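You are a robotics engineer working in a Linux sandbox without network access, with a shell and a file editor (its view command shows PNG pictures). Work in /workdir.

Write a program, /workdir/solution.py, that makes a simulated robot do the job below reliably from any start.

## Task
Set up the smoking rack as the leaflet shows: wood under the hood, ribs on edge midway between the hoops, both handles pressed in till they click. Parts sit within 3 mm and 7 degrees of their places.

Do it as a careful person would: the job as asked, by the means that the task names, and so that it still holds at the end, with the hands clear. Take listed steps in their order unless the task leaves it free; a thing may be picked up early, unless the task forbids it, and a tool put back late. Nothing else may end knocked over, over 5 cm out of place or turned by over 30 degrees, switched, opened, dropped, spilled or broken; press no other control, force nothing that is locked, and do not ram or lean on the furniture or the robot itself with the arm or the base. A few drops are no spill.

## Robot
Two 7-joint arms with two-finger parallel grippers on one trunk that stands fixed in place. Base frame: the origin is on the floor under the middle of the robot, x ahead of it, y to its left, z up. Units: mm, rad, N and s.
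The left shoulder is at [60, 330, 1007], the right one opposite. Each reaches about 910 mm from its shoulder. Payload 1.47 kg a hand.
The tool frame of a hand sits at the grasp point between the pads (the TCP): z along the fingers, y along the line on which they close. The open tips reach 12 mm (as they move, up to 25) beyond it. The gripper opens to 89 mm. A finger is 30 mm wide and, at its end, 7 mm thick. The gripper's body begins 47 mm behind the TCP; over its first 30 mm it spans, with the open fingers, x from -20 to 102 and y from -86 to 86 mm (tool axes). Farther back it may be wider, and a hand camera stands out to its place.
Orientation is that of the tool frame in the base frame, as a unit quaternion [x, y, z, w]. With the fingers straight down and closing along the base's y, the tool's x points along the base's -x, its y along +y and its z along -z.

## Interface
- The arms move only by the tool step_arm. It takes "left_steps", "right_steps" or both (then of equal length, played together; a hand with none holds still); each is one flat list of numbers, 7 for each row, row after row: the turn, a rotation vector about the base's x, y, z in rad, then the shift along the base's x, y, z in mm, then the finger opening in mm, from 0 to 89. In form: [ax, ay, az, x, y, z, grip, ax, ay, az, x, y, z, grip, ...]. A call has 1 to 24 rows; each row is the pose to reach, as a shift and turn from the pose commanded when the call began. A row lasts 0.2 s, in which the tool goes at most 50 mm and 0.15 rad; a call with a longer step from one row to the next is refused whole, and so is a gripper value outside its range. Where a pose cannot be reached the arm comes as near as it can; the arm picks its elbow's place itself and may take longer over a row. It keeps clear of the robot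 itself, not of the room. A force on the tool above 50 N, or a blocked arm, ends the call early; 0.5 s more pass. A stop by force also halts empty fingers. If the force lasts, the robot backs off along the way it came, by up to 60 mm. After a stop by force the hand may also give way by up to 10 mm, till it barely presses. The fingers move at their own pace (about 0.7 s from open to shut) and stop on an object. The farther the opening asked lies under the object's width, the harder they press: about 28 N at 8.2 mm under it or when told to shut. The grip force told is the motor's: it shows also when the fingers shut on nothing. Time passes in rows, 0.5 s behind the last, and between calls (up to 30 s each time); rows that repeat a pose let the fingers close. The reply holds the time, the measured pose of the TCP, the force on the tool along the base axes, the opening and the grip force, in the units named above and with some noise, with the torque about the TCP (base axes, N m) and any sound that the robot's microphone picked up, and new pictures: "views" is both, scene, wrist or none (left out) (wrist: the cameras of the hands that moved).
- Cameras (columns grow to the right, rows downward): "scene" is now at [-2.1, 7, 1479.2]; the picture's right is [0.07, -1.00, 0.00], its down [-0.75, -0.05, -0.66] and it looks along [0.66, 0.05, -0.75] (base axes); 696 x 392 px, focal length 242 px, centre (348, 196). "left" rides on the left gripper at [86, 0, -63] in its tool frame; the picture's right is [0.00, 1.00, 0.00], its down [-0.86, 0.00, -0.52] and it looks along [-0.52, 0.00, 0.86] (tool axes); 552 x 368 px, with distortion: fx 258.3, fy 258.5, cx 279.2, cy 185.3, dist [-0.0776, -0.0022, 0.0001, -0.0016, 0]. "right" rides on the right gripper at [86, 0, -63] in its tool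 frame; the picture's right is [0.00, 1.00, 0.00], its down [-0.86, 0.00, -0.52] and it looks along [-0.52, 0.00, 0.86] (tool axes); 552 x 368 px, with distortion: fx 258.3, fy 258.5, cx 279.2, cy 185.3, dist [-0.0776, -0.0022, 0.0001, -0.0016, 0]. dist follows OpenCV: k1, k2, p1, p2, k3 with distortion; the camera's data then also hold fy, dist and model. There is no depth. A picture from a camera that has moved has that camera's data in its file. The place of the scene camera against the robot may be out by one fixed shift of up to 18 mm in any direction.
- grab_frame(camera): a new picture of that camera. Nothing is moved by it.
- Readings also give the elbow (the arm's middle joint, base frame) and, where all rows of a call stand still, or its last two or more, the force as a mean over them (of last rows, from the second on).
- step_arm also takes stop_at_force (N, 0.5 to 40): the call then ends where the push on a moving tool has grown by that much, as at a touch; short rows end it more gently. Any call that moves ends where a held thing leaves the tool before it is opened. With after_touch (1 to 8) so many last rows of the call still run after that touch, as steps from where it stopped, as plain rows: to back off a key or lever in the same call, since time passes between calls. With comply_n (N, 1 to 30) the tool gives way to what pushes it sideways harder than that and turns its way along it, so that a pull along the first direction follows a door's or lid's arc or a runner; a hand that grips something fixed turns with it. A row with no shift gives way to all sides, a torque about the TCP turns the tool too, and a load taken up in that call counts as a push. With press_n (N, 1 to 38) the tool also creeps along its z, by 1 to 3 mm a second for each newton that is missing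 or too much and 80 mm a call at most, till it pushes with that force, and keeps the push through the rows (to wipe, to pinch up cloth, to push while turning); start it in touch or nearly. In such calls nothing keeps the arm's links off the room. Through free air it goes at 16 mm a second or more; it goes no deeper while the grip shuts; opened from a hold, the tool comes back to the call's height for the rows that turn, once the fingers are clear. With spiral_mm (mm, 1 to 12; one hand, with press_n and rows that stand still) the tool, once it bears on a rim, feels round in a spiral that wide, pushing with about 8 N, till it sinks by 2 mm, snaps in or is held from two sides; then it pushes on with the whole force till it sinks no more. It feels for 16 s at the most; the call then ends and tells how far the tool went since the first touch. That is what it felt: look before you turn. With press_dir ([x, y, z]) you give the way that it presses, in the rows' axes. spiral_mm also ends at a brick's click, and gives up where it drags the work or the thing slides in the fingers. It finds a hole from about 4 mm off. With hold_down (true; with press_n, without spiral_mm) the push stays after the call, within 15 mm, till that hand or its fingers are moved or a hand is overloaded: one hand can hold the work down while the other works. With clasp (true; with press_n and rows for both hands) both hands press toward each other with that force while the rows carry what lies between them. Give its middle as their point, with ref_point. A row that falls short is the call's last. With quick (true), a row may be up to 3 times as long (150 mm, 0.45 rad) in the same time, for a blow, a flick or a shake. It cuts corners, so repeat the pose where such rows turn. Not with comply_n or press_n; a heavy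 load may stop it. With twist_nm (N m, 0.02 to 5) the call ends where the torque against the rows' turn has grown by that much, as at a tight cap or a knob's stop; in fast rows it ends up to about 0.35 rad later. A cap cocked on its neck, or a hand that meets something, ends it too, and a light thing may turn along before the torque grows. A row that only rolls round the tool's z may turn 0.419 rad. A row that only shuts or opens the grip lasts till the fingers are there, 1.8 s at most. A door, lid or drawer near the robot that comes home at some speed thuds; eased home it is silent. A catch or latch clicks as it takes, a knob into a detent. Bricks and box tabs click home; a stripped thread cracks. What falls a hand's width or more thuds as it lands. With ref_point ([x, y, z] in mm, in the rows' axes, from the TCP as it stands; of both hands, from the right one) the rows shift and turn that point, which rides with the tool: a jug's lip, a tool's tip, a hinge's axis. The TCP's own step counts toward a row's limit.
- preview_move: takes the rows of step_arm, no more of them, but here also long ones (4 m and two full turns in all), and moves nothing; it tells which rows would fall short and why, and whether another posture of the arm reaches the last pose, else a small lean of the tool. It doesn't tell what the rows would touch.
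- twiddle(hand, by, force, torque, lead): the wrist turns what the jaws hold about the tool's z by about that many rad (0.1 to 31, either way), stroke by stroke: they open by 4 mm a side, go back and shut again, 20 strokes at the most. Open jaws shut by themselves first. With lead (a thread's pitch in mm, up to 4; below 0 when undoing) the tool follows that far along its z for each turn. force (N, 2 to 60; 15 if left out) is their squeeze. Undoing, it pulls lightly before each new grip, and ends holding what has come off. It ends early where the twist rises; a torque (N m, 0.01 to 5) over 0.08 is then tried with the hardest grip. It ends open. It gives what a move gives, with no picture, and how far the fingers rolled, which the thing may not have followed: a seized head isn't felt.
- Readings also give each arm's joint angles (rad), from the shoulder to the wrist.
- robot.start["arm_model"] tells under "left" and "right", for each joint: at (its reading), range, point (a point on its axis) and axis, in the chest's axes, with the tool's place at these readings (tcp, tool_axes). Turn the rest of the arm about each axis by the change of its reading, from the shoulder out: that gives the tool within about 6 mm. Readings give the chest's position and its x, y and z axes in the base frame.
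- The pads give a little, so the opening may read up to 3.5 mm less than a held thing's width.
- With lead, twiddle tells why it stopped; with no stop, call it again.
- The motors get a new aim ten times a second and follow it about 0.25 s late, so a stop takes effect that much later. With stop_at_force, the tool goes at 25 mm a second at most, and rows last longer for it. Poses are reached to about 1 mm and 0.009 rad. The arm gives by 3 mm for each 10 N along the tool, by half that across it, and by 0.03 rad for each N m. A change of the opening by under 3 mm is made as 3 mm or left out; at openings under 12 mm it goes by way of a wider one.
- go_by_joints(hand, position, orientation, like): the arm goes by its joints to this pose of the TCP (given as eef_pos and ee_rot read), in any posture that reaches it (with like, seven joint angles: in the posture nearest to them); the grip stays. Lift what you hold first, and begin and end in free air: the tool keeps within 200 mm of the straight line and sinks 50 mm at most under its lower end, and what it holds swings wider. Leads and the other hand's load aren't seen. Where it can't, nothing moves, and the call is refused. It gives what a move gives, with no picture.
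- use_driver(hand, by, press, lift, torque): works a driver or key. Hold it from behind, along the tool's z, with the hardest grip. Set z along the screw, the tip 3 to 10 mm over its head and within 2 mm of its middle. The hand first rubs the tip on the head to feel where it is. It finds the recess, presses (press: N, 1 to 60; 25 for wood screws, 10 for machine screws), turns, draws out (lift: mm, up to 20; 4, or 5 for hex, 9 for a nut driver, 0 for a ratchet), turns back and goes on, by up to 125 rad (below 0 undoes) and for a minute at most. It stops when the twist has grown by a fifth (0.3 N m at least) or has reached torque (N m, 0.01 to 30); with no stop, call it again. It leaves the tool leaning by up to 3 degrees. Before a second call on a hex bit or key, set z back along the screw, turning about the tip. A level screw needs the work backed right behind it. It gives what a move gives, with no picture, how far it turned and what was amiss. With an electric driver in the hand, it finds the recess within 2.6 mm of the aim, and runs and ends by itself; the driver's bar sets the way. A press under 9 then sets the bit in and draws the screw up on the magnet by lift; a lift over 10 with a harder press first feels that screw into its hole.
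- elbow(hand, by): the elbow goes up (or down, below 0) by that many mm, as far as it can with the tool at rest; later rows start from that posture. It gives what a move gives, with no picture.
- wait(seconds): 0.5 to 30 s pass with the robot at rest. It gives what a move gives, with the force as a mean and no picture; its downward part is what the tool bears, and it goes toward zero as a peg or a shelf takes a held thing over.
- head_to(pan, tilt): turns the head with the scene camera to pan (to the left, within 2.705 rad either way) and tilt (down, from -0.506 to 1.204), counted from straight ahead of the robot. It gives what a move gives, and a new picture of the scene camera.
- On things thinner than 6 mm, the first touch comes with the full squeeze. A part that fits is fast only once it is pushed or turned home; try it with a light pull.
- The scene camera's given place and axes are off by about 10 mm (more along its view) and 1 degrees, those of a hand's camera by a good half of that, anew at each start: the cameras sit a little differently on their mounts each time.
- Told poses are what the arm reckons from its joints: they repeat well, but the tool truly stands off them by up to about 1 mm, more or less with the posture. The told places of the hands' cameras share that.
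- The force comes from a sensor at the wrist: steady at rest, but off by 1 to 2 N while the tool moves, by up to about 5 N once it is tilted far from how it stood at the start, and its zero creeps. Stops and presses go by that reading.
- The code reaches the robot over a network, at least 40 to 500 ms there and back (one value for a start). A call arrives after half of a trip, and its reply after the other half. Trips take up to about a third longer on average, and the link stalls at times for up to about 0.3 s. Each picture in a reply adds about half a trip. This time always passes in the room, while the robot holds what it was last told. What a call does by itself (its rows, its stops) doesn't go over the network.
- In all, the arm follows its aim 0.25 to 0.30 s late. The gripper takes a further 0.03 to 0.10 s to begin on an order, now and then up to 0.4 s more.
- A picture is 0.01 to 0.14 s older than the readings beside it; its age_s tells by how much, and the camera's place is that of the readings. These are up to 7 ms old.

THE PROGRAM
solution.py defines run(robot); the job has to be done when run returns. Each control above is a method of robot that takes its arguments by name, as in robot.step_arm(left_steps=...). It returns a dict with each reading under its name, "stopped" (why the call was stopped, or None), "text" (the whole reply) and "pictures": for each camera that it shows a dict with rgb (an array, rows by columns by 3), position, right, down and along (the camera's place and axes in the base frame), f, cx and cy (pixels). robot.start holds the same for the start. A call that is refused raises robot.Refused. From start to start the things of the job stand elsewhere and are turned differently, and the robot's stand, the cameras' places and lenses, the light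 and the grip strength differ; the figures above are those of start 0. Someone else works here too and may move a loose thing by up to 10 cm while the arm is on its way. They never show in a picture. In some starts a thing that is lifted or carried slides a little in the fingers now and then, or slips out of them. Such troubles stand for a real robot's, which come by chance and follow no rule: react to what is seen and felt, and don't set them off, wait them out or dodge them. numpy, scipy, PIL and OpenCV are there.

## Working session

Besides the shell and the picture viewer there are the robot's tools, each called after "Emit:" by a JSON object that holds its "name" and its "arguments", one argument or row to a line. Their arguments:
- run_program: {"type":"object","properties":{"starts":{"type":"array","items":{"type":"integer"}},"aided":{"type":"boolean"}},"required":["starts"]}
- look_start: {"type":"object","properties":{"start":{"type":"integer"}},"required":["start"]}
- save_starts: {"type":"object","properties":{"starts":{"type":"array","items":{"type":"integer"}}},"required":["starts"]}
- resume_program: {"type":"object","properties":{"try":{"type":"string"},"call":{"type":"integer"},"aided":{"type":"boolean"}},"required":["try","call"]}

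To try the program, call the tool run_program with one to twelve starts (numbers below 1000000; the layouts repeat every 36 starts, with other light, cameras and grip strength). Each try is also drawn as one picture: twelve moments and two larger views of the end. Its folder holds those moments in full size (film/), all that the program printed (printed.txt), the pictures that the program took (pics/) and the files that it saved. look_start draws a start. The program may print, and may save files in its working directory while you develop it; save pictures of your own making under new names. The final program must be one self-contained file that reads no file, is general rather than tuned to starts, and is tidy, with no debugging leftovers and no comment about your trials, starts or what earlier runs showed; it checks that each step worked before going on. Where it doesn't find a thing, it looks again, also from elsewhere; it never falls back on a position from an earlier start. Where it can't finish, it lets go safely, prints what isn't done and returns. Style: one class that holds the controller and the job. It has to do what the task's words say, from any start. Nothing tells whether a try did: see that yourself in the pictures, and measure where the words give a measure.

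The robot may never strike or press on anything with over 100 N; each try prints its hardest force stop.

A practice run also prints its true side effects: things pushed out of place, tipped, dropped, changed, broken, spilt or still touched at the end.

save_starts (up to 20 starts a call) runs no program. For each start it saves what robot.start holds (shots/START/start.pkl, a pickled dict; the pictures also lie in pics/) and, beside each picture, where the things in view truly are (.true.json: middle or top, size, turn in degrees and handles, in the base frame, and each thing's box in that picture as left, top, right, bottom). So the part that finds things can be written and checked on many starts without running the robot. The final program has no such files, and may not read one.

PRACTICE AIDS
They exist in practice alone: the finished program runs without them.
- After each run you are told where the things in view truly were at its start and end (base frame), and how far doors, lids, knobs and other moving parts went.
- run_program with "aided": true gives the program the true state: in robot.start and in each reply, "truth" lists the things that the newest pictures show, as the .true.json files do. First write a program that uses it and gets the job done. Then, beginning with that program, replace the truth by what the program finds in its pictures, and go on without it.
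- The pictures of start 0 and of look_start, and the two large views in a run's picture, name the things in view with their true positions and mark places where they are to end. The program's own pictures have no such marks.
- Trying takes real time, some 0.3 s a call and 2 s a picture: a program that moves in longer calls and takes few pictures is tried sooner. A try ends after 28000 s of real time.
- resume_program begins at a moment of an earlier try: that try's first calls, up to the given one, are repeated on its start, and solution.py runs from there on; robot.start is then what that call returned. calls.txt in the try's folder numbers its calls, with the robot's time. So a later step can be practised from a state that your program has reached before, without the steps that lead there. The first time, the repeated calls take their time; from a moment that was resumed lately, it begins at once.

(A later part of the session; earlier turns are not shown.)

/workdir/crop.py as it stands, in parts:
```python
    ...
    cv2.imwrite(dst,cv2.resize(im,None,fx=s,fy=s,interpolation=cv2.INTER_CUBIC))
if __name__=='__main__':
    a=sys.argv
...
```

Emit:
{"name": "run_program", "arguments": {
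  "starts": [0],
  "aided": true
}}

```text
start 0: the program ran to its end; ended at 57 s after 52 calls; force stops 0; side effects: none; picture: runs/004_start0/film.png
truly, at the start (base frame, mm): smoking pan middle [688.0, 145.0, 749.0], turned -84.0 degrees; hickory chunk middle [532.0, -149.0, 754.0], turned 95.0 degrees; hickory chunk middle [545.0, -34.0, 754.0], turned -48.0 degrees; hickory chunk middle [835.0, -146.0, 754.0], turned -107.0 degrees; hickory chunk middle [846.0, -253.0, 754.0], turned 173.0 degrees; smoke hood middle [564.0, 433.0, 768.0], turned 11.0 degrees; wire hoop middle [702.0, 353.0, 775.0], turned -79.0 degrees; wire hoop middle [695.0, 389.0, 775.0], turned -79.0 degrees; wire hoop middle [688.0, 424.0, 775.0], turned -79.0 degrees; wire hoop middle [682.0, 459.0, 775.0], turned -79.0 degrees; wire hoop middle [675.0, 495.0, 775.0], turned -79.0 degrees; rib portion middle [538.0, 90.0, 769.0], turned 1.0 degrees; rib portion middle [720.0, -132.0, 779.0], turned -83.0 degrees; rib portion middle [778.0, -197.0, 779.0], turned -93.0 degrees; rib portion middle [734.0, -255.0, 779.0], turned -87.0 degrees; carrying handle middle [667.0, 536.0, 794.0], turned -79.0 degrees
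truly, at the end (base frame, mm): smoking pan middle [688.0, 145.0, 749.0], turned -84.0 degrees; hickory chunk middle [532.0, -149.0, 754.0], turned 95.0 degrees; hickory chunk middle [545.0, -34.0, 754.0], turned -48.0 degrees; hickory chunk middle [835.0, -146.0, 754.0], turned -107.0 degrees; hickory chunk middle [846.0, -253.0, 754.0], turned 173.0 degrees; smoke hood middle [564.0, 433.0, 768.0], turned 11.0 degrees; wire hoop middle [702.0, 353.0, 775.0], turned -79.0 degrees; wire hoop middle [695.0, 389.0, 775.0], turned -79.0 degrees; wire hoop middle [688.0, 424.0, 775.0], turned -79.0 degrees; wire hoop middle [682.0, 459.0, 775.0], turned -79.0 degrees; wire hoop middle [675.0, 495.0, 775.0], turned -79.0 degrees; rib portion middle [538.0, 90.0, 769.0], turned 1.0 degrees; rib portion middle [720.0, -132.0, 779.0], turned -83.0 degrees; rib portion middle [778.0, -197.0, 779.0], turned -93.0 degrees; rib portion middle [734.0, -255.0, 779.0], turned -87.0 degrees; carrying handle middle [667.0, 536.0, 794.0], turned -79.0 degrees
F [0.6, -0.1, 0.3] M [0.01, 0.08, -0.02] open 88.7 0.1 J [3.023, -1.408, -1.716, 0.658, -1.077, 1.958, -2.44]  
left t 28.8 to [680.  50. 820.] err [ 0.4  0.3 -0.1] [-0.11 -0.01 -0.16] F [0.2, -0.2, 0.0] M [0.03, 0.03, -0.01] open 88.7 0.1 J [2.988, -1.36, -1.744, 1.045, -1.3, 1.529, -2.168]  
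left t 30.1 to [640.  50. 830.] err [27.4  0.  -7. ] [  1.9  -17.9   -0.03] F [0.5, -0.1, 0.1] M [0.01, 0.07, -0.01] open 88.7 0.3 J [3.058, -1.443, -1.592, 0.89, -1.36, 1.709, -2.22]  
left t 32.6 to [640. 200. 930.] err [-1.4  1.6 -0.2] [ 0.08 -0.37  0.09] F [0.4, -0.2, 0.0] M [0.03, 0.06, -0.03] open 88.7 0.0 J [3.054, -1.253, -1.761, 0.469, -1.023, 2.142, -2.56]  
left t 34.9 to [600. 450. 930.] err [ 1.4 -0.7  0. ] [-0.27  0.28  0.11] F [0.6, -0.1, 0.0] M [0.02, 0.08, -0.02] open 88.7 0.1 J [2.375, -1.206, -1.658, 0.949, -1.031, 2.117, -2.691]  
left t 36.9 to [688. 424. 860.] err [ 0.2 -0.6  0. ] [ 0.18  0.48 -0.09] F [-0.4, 0.1, 0.4] M [0.0, -0.05, -0.01] open 88.7 0.0 J [2.239, -1.304, -1.625, 1.314, -1.3, 1.595, -2.543]  
left t 39.1 to [660. 550. 890.] err [0.1 1.2 0.5] [ 0.15 -0.33  0.14] F [0.4, -0.4, 0.1] M [0.06, 0.05, 0.0] open 88.7 0.0 J [2.053, -1.267, -1.6, 1.269, -1.274, 1.628, -2.763]  
left t 41.6 to [660. 550. 890.] err [ 0.7 -0.7 -0.2] [ 0.02 -0.26  0.1 ] F [0.8, 0.1, 0.2] M [0.0, 0.11, -0.01] open 88.7 0.1 J [2.054, -1.239, -1.639, 1.272, -1.236, 1.602, -1.913]  
left t 43.6 to [564. 433. 870.] err [-1.2  0.1 -0.3] [-0.21  0.14  0.  ] F [0.4, -0.3, 0.6] M [0.06, 0.06, 0.0] open 88.7 0.2 J [1.773, -1.208, -1.517, 1.911, -1.208, 1.499, -1.555]  
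left t 46.4 to [564. 433. 870.] err [0.8 0.  0.4] [ 0.11  0.   -0.23] F [0.5, -0.1, 0.2] M [0.02, 0.08, 0.0] open 88.7 0.2 J [1.787, -1.299, -1.463, 1.901, -1.279, 1.583, -2.583]  
right t 50.3 to [ 650. -200. 1000.] err [-13.9 -18.2   2.6] [-0.13 -1.24 -0.09] F [0.6, 0.0, 0.0] M [0.0, 0.07, 0.01] open 88.7 0.1 J [0.456, 1.077, -1.251, 0.531, 1.023, 2.171, 3.067]  
right t 52.5 to [ 720. -132.  880.] err [-0.3 -0.6  0.1] [0.23 0.23 0.23] F [0.2, 0.1, -0.2] M [-0.03, 0.03, 0.0] open 88.7 0.0 J [0.763, 1.236, -1.3, 0.881, 1.147, 1.588, 3.063]  
right t 54.4 to [538.  90. 880.] err [ 112.4 -137.7    0.7] [ 0.11 -0.34  0.11] F [0.0, -0.1, 0.0] M [0.02, -0.02, 0.0] open 88.7 0.1 J [1.107, 1.492, -1.813, 1.178, 1.592, 1.819, 3.06]  
right t 56.3 to [545. -34. 820.] err [ 0.  -0.6  0. ] [-0.34  0.11  0.11] F [0.2, 0.1, 0.0] M [-0.02, 0.02, 0.0] open 88.7 0.0 J [1.518, 1.639, -1.777, 1.7, 1.607, 1.784, 2.969]
```

```bash
cd /workdir; ls runs/004_start0 runs/004_start0/*; cat runs/004_start0/printed.txt | cut -c1-260; head -20 runs/004_start0/calls.txt
```

```text
runs/004_start0/calls.txt
runs/004_start0/film.png
runs/004_start0/log.pkl
runs/004_start0/printed.txt
runs/004_start0/solution.py

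runs/004_start0:
calls.txt
film
film.png
log.pkl
pics
printed.txt
solution.py

runs/004_start0/film:
00_0s.png
01_3s.png
02_8s.png
03_15s.png
04_21s.png
05_27s.png
06_27s.png
07_33s.png
08_39s.png
09_46s.png
10_52s.png
11_57s.png

runs/004_start0/pics:
000_left.json
000_left.png
000_right.json
000_right.png
000_scene.json
000_scene.png
002_left.json
002_left.png
003_scene.json
003_scene.png
005_left.json
005_left.png
007_left.json
007_left.png
010_left.json
010_left.png
012_left.json
012_left.png
014_left.json
014_left.png
017_left.json
017_left.png
019_left.json
019_left.png
021_left.json
021_left.png
024_left.json
024_left.png
026_left.json
026_left.png
028_left.json
028_left.png
031_left.json
031_left.png
033_left.json
033_left.png
035_left.json
035_left.png
039_left.json
039_left.png
041_left.json
041_left.png
044_left.json
044_left.png
046_left.json
046_left.png
048_left.json
048_left.png
051_left.json
051_left.png
053_right.json
053_right.png
056_right.json
056_right.png
058_right.json
058_right.png
060_right.json
060_right.png
dict_keys(['stopped', 'text', 't', 'left_eef_pos', 'left_ee_rot', 'left_ft_force', 'left_moment', 'left_opening', 'left_gripper_force', 'left_joint angles', 'left_elbow', 'right_eef_pos', 'right_ee_rot', 'right_ft_force', 'right_moment', 'right_opening', 'righ
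left t 2.6 to [ 700.  230. 1050.] err [0.  0.5 0.9] [ 0.   -0.11  0.11] F [0.3, 0.1, 0.1] M [-0.02, 0.04, 0.0] open 88.7 0.0 J [2.93, -0.967, -1.927, 0.653, -0.932, 1.85, -2.717]  
t: 2.6
left_eef_pos: [700.0, 230.5, 1050.9]
left_ee_rot: [-0.001, 1.0, 0.0, 0.001]
left_ft_force: [0.3, 0.1, 0.1]
left_mean force: [0.8, 0.18, 0.43]
left_moment: [-0.02, 0.04, 0.0]
left_opening: 88.7
left_gripper_force: 0.0
left_joint angles: [2.93, -0.967, -1.927, 0.653, -0.932, 1.85, -2.717]
left_elbow: [316.0, 334.8, 1157.9]
right_eef_pos: [415.7, -514.3, 1051.9]
right_ee_rot: [0.0, 1.0, 0.0, 0.0]
right_ft_force: [0.2, 0.3, 0.0]
right_mean force: [0.0, 0.33, -0.05]
right_moment: [-0.03, 0.03, 0.0]
right_opening: 88.7
right_gripper_force: 0.0
right_joint angles: [-0.728, -0.274, 0.218, 2.073, 0.059, 1.337, 2.609]
right_elbow: [44.8, -301.9, 1302.9]
left joints allow a turn about the tool's z of: [0.349, -5.76]
chest position: [-0.2, 0.0, 1007.0]
chest axes: [[1.0, -0.0001, 0.0], [0.0001, 1.0, 0.0], [0.0, 0.0, 1.0]]
head pan, tilt: [0.07, 0.848]
dict_keys(['stopped', 'text', 'taken', 'truth', 'pictures']) taken
left t 4.5 to [ 760.  260. 1010.] err [-0.3  0.1 -1. ] [-0.08  0.26 -0.22] F [0.2, 0.4, 0.2] M [-0.04, 0.04, -0.02] open 88.7 0.0 J [2.679, -0.963, -1.894, 1.035, -1.04, 1.426, -2.541]  
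left t 6.3 to [750. 260. 900.] err [ 0.  -0.2 -0.4] [ 0.13 -0.07  0.03] F [-0.2, 0.1, 0.2] M [-0.01, -0.01, -0.01] open 88.7 0.1 J [2.555, -1.019, -1.957, 1.337, -1.114, 1.18, -2.407]  
left t 8.3 to [ 760.  160. 1010.] err [-0.1 -0.5  1. ] [ 0.13 -0.07  0.03] F [0.1, 0.0, 0.3] M [0.0, 0.03, -0.01] open 88.7 0.0 J [2.955, -1.005, -1.958, 0.85, -1.075, 1.484, -2.449]  
left t 10.1 to [750. 160. 900.] err [ 0.1  0.9 -0.8] [-0.11  0.03  0.11] F [-0.1, 0.0, 0.2] M [0.0, 0.0, -0.01] open 88.7 0.0 J [2.78, -1.072, -1.965, 1.206, -1.155, 1.246, -2.292]  
left t 12.6 to [ 760.   70. 1010.] err [ -2.2  28.2 -32.9] [-0.12  0.15  0.12] F [0.0, -0.1, 0.3] M [0.01, 0.01, 0.01] open 88.7 0.1 J [3.067, -1.23, -1.587, 0.761, -1.508, 1.621, -2.349]  
left t 14.5 to [750.  70. 900.] err [-1.  -0.2 -0.5] [ 0.15 -0.3   0.03] F [0.2, 0.0, 0.2] M [0.01, 0.03, 0.0] open 88.7 0.1 J [3.002, -1.321, -1.632, 0.965, -1.546, 1.503, -2.21]  
left t 17.1 to [688. 145. 950.] err [ 0.5 -0.3  0.9] [-0.23  0.1  -0.27] F [0.6, -0.1, 0.1] M [0.01, 0.08, 0.0] open 88.7 0.1 J [2.829, -1.239, -1.518, 1.019, -1.307, 1.784, -2.299]  
left t 18.9 to [660. 145. 930.] err [12.7  0.2  9.2] [  1.17 -12.64   0.03] F [0.5, 0.3, 0.2] M [-0.04, 0.07, 0.0] open 88.7 0.1 J [3.063, -1.264, -1.578, 0.602, -1.244, 1.984, -2.443]  
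left t 20.9 to [680. 250. 820.] err [-0.5  0.  -0.2] [-0.11 -0.01 -0.04] F [0.0, 0.0, 0.2] M [0.01, 0.01, 0.0] open 88.7 0.0 J [2.457, -1.356, -1.651, 1.421, -1.346, 1.522, -2.314]  
left t 22.9 to [640. 250. 830.] err [ 0.3 -0.7  0.4] [ 0.15 -0.12 -0.04] F [1.3, 0.2, 0.2] M [-0.01, 0.17, 0.0] open 88.7 0.0 J [2.744, -1.384, -1.693, 0.899, -1.094, 1.948, -2.494]  
left t 24.8 to [680. 150. 820.] err [-0.3  0.3  0. ] [ 0.    0.   -0.04] F [-0.2, -0.2, 0.2] M [0.02, -0.02, 0.0] open 88.7 0.1 J [2.69, -1.346, -1.691, 1.3, -1.323, 1.517, -2.208]  
left t 26.8 to [640. 150. 830.] err [-0.1 -0.5 -0.1] [-0.07  0.34  0.12] F [0.6, -0.1, 0.3] M [0.01, 0.08, -0.02] open 88.7 0.1 J [3.023, -1.408, -1.716, 0.658, -1.077, 1.958, -2.44]  
left t 28.8 to [680.  50. 820.] err [ 0.4  0.3 -0.1] [-0.11 -0.01 -0.16] F [0.2, -0.2, 0.0] M [0.03, 0.03, -0.01] open 88.7 0.1 J [2.988, -1.36, -1.744, 1.045, -1.3, 1.529, -2.168]  
left t 30.1 to [640.  50. 830.] err [27.4  0.  -7. ] [  1.9  -17.9   -0.03] F [0.5, -0.1, 0.1] M [0.01, 0.07, -0.01] open 88.7 0.3 J [3.058, -1.443, -1.592, 0.89, -1.36, 1.709, -2.22]  
left t 32.6 to [640. 200. 930.] err [-1.4  1.6 -0.2] [ 0.08 -0.37  0.09] F [0.4, -0.2, 0.0] M [0.03, 0.06, -0.03] open 88.7 0.0 J [3.054, -1.253, -1.761, 0.469, -1.023, 2.142, -2.56]  
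left t 34.9 to [600. 450. 930.] err [ 1.4 -0.7  0. ] [-0.27  0.28  0.11] F [0.6, -0.1, 0.0] M [0.02, 0.08, -0.02] open 88.7 0.1 J [2.375, -1.206, -1.658, 0.949, -1.031, 2.117, -2.691]  
left t 36.9 to [688. 424. 860.] err [ 0.2 -0.6  0. ] [ 0.18  0.48 -0.09] F [-0.4, 0.1, 0.4] M [0.0, -0.05, -0.01] open 88.7 0.0 J [2.239, -1.304, -1.625, 1.314, -1.3, 1.595, -2.543]  
left t 39.1 to [660. 550. 890.] err [0.1 1.2 0.5] [ 0.15 -0.33  0.14] F [0.4, -0.4, 0.1] M [0.06, 0.05, 0.0] open 88.7 0.0 J [2.053, -1.267, -1.6, 1.269, -1.274, 1.628, -2.763]  
left t 41.6 to [660. 550. 890.] err [ 0.7 -0.7 -0.2] [ 0.02 -0.26  0.1 ] F [0.8, 0.1, 0.2] M [0.0, 0.11, -0.01] open 88.7 0.1 J [2.054, -1.239, -1.639, 1.272, -1.236, 1.602, -1.913]  
left t 43.6 to [564. 433. 870.] err [-1.2  0.1 -0.3] [-0.21  0.14  0.  ] F [0.4, -0.3, 0.6] M [0.06, 0.06, 0.0] open 88.7 0.2 J [1.773, -1.208, -1.517, 1.911, -1.208, 1.499, -1.555]  
left t 46.4 to [564. 433. 870.] err [0.8 0.  0.4] [ 0.11  0.   -0.23] F [0.5, -0.1, 0.2] M [0.02, 0.08, 0.0] open 88.7 0.2 J [1.787, -1.299, -1.463, 1.901, -1.279, 1.583, -2.583]  
right t 50.3 to [ 650. -200. 1000.] err [-13.9 -18.2   2.6] [-0.13 -1.24 -0.09] F [0.6, 0.0, 0.0] M [0.0, 0.07, 0.01] open 88.7 0.1 J [0.456, 1.077, -1.251, 0.531, 1.023, 2.171, 3.067]  
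right t 52.5 to [ 720. -132.  880.] err [-0.3 -0.6  0.1] [0.23 0.23 0.23] F [0.2, 0.1, -0.2] M [-0.03, 0.03, 0.0] open 88.7 0.0 J [0.763, 1.236, -1.3, 0.881, 1.147, 1.588, 3.063]  
right t 54.4 to [538.  90. 880.] err [ 112.4 -137.7    0.7] [ 0.11 -0.34  0.11] F [0.0, -0.1, 0.0] M [0.02, -0.02, 0.0] open 88.7 0.1 J [1.107, 1.492, -1.813, 1.178, 1.592, 1.819, 3.06]  
right t 56.3 to [545. -34. 820.] err [ 0.  -0.6  0. ] [-0.34  0.11  0.11] F [0.2, 0.1, 0.0] M [-0.02, 0.02, 0.0] open 88.7 0.0 J [1.518, 1.639, -1.777, 1.7, 1.607, 1.784, 2.969]  
1 2.6 s step_arm
2 2.8 s grab_frame
3 3.1 s grab_frame
4 4.5 s step_arm
5 4.7 s grab_frame
6 6.3 s step_arm
7 6.5 s grab_frame
8 8.3 s step_arm
9 8.5 s grab_frame
10 10.1 s step_arm
11 10.3 s grab_frame
12 12.6 s step_arm
13 12.8 s grab_frame
14 14.5 s step_arm
15 14.7 s grab_frame
16 17.1 s step_arm
17 17.3 s grab_frame
18 18.9 s step_arm
19 19.1 s grab_frame
20 20.9 s step_arm
```

View /workdir/runs/004_start0/film.png

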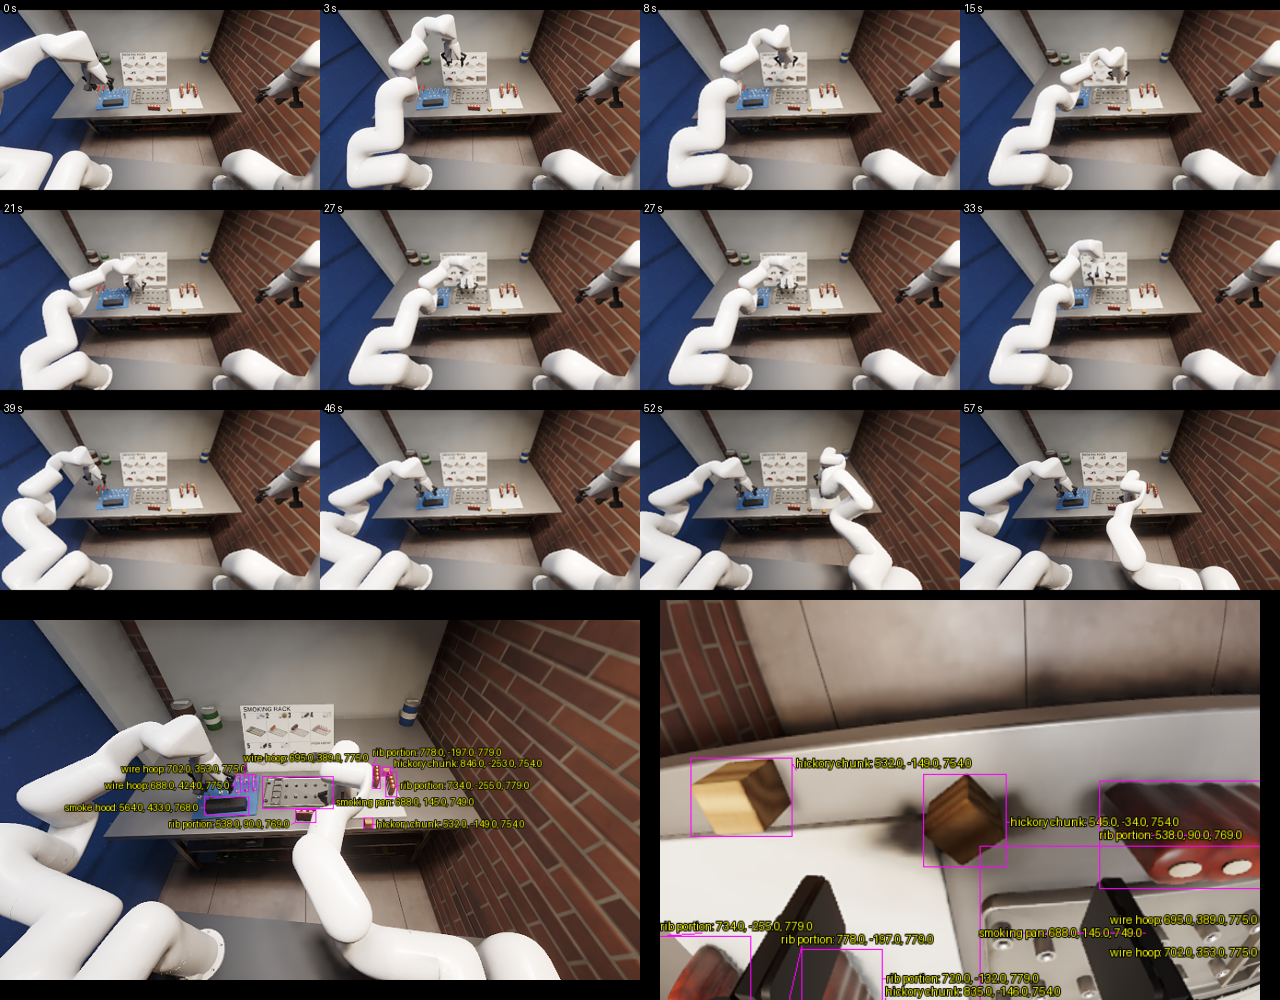

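```bash
cd /workdir; cat > mont.py <<'E'
import sys,cv2,numpy as np
def mont(files,dst,cols=2,s=1.6,flip=True):
    ims=[]
    for f in files:
        im=cv2.imread(f) if isinstance(f,str) else f.copy()
        if flip: im=im[::-1,::-1].copy()
        im=cv2.resize(im,None,fx=s,fy=s,interpolation=cv2.INTER_CUBIC)
        if isinstance(f,str): cv2.putText(im,f.split('/')[-1][:-4],(5,18),0,.6,(0,255,255),2)
        ims.append(im)
    h=max(i.shape[0] for i in ims);w=max(i.shape[1] for i in ims)
    ims=[cv2.copyMakeBorder(i,0,h-i.shape[0],0,w-i.shape[1],0) for i in ims]
    while len(ims)%cols: ims.append(np.zeros_like(ims[0]))
    cv2.imwrite(dst,np.vstack([np.hstack(ims[i:i+cols]) for i in range(0,len(ims),cols)]))
if __name__=='__main__':
    a=sys.argv;mont(a[4:],a[1],int(a[2]),float(a[3]))
E
P=runs/004_start0/pics; python mont.py v/a.png 2 1.7 $P/{005,007,010,012,014,017}_left.png;python mont.py v/b.png 2 1.7 $P/{019,021,024,026,028,031}_left.png
```

```text
(no output)
```

View /workdir/v/a.png

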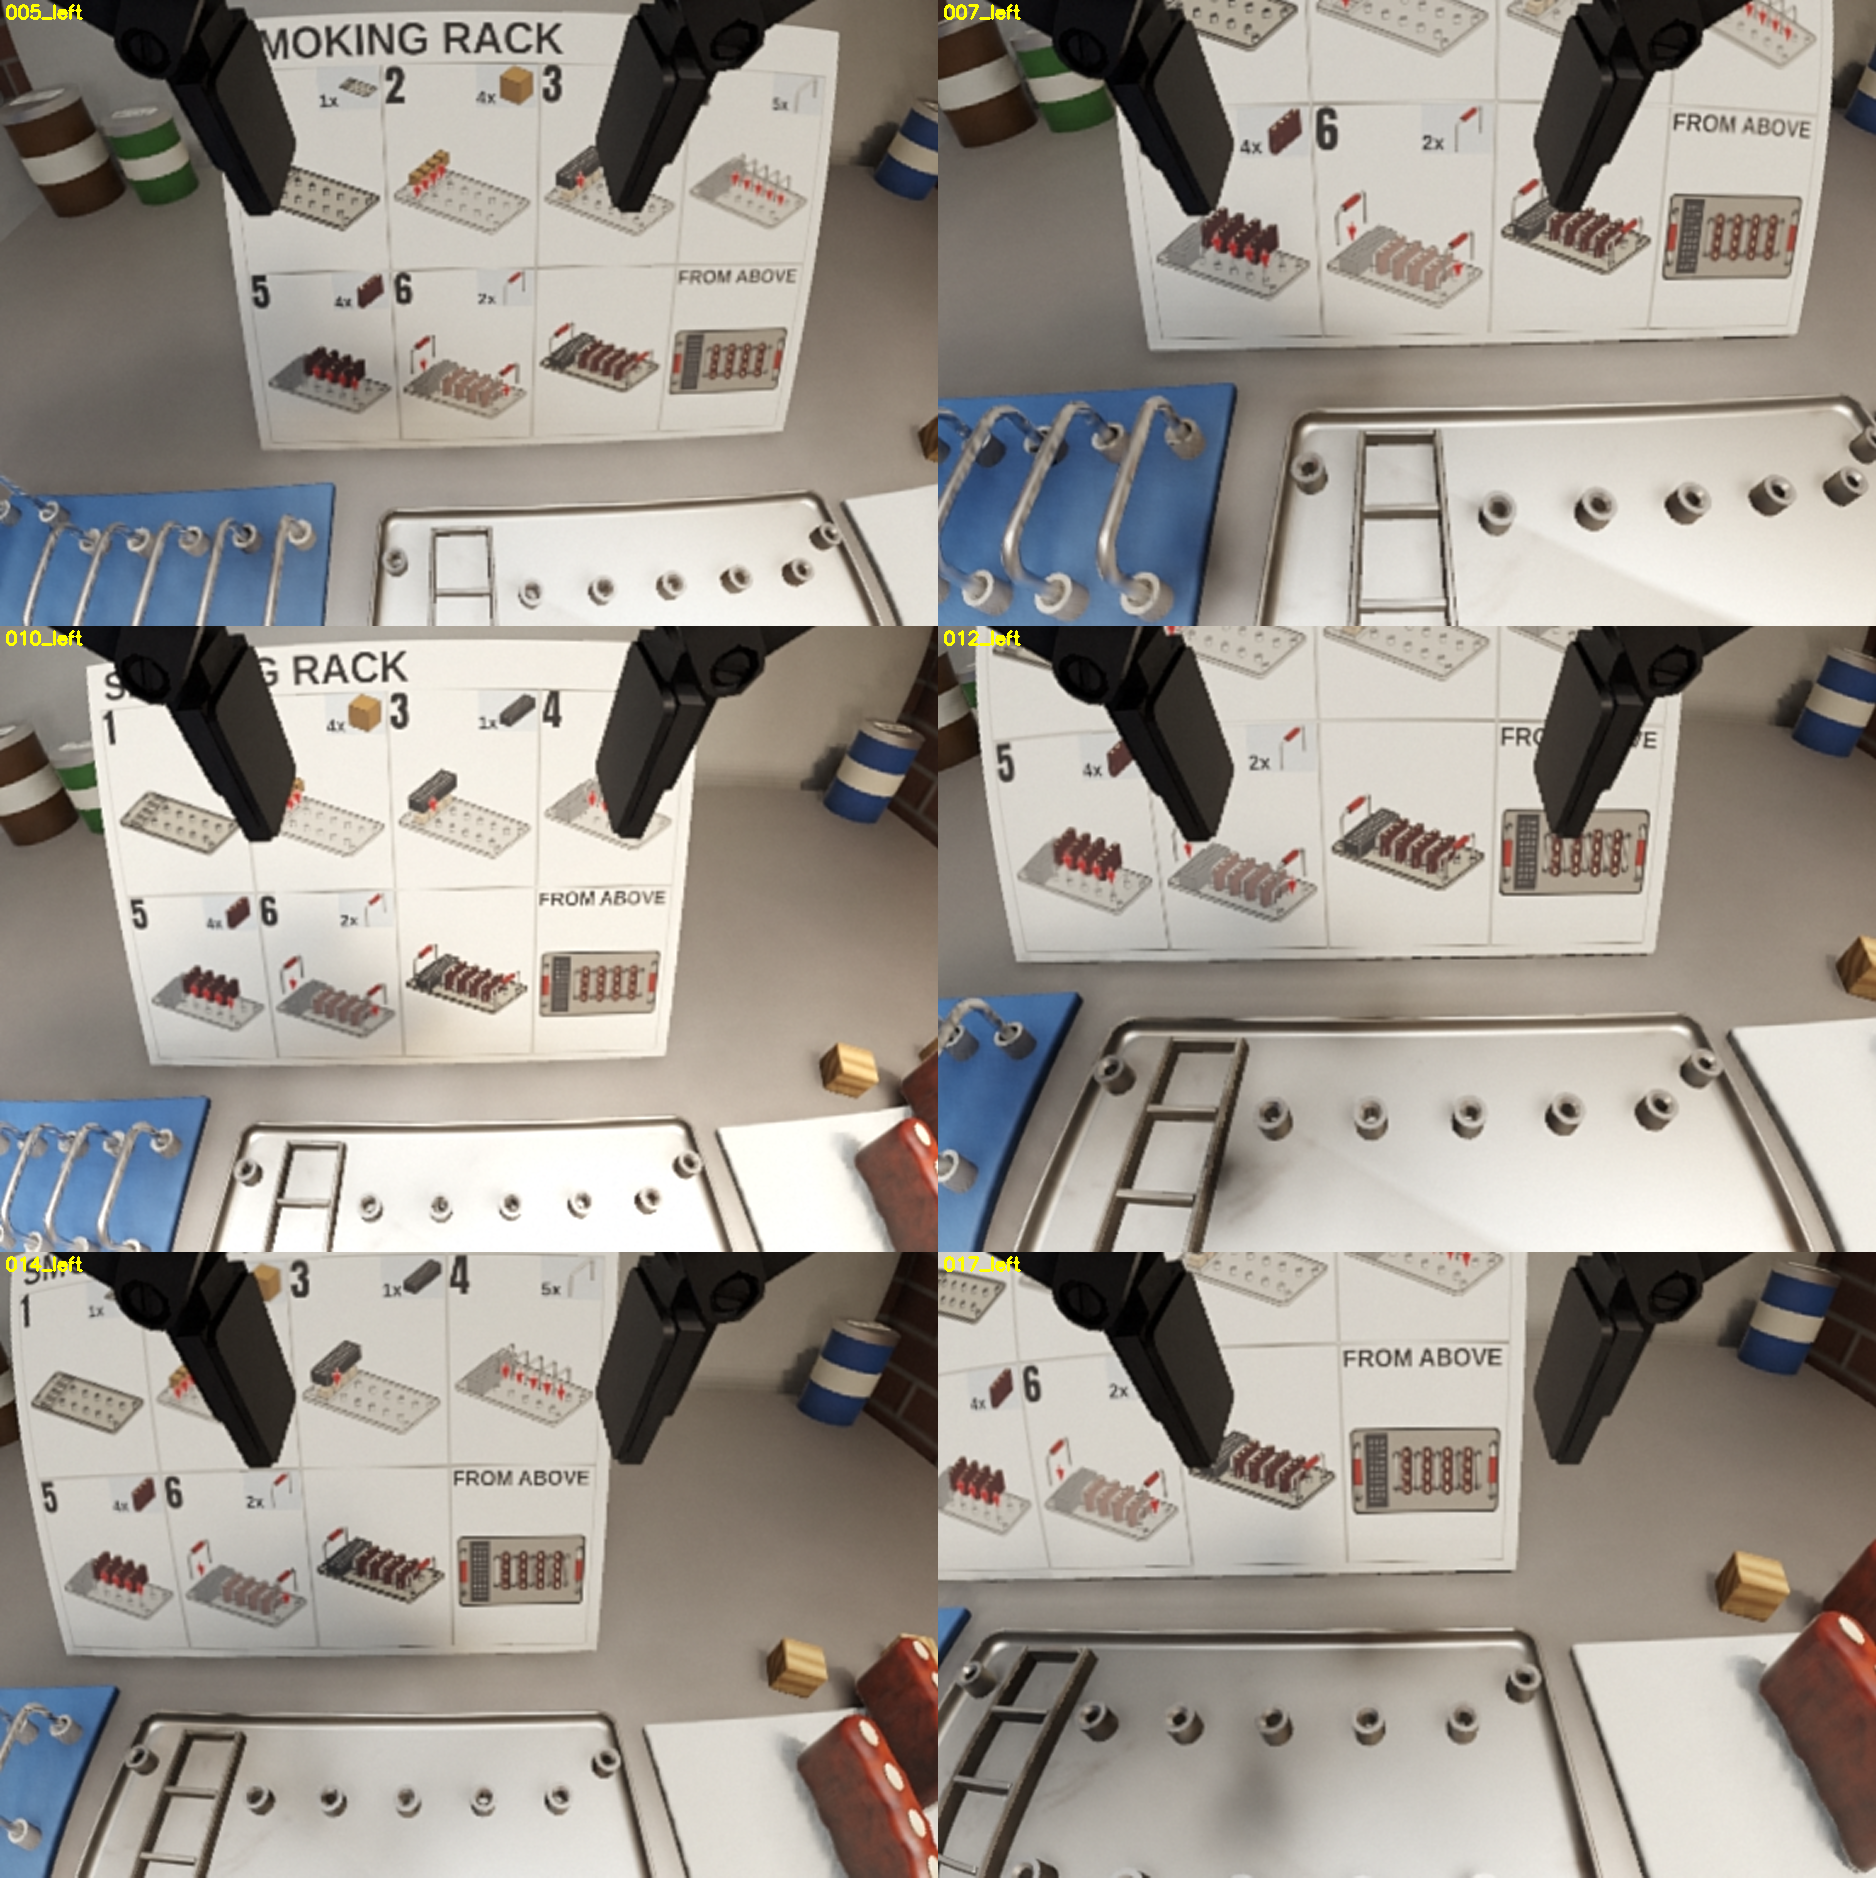

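View /workdir/v/b.png

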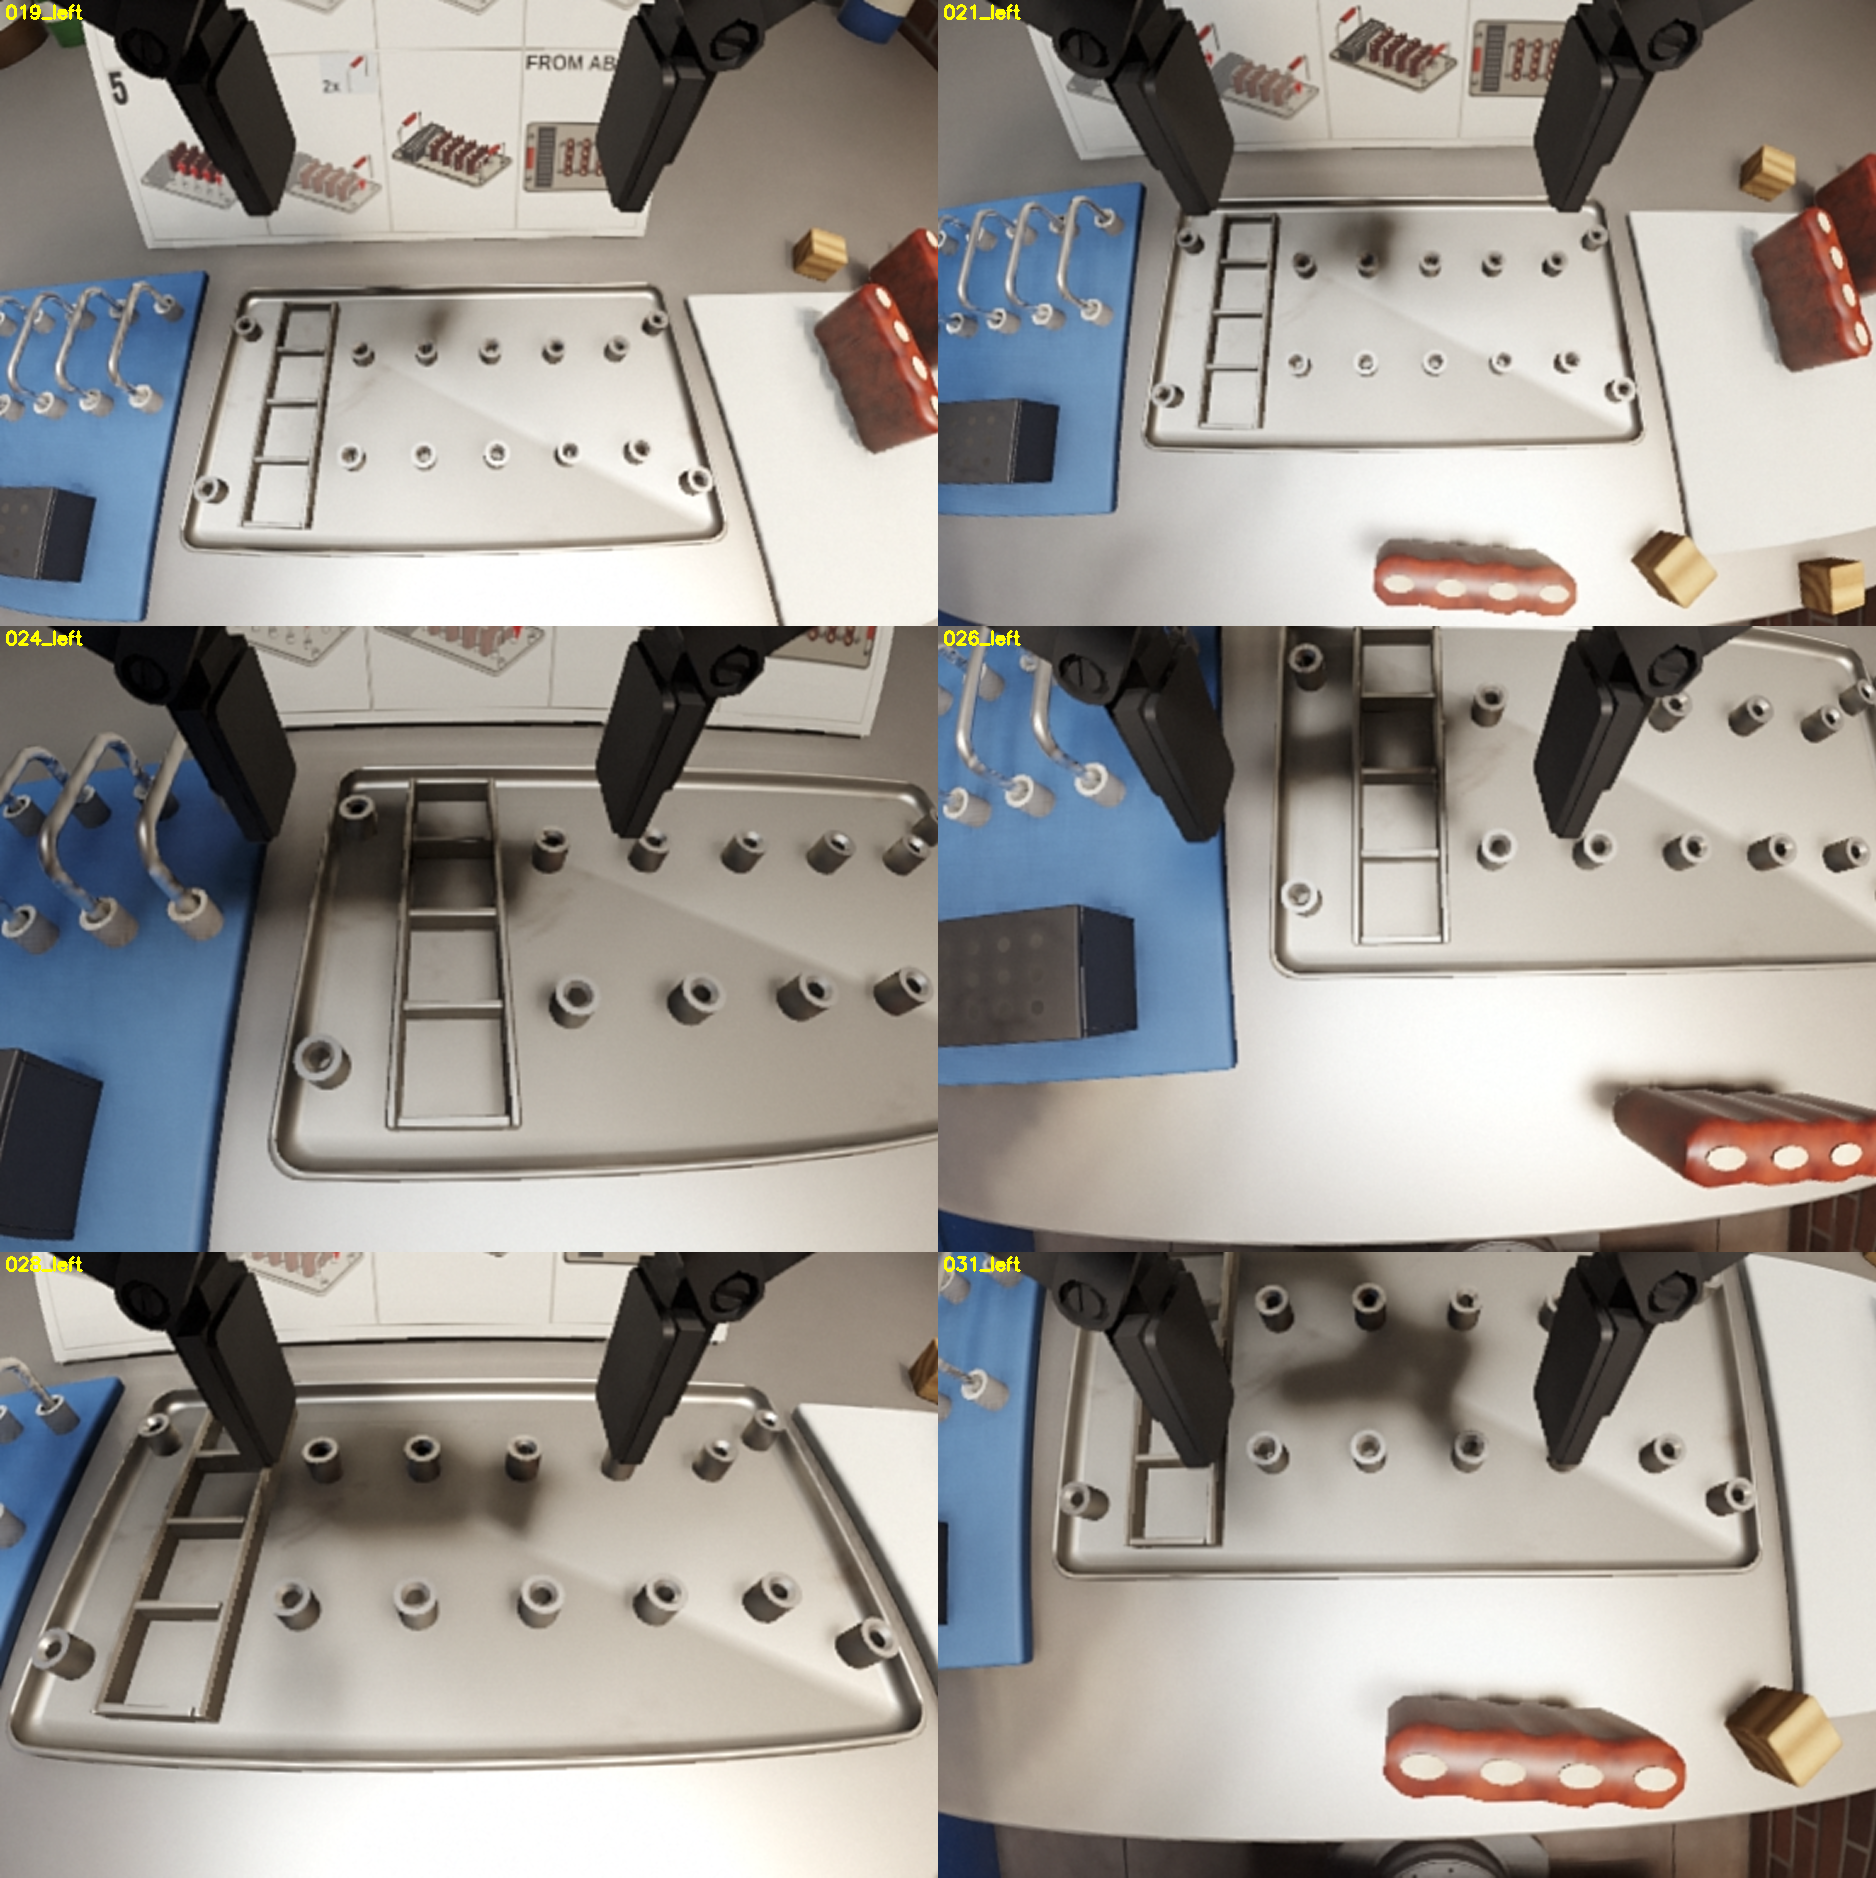

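```bash
cd /workdir; P=runs/004_start0/pics; python mont.py v/a.png 2 1.6 $P/{039,041,044,046,048,051}_left.png $P/{053,056}_right.png
```

```text
(no output)
```

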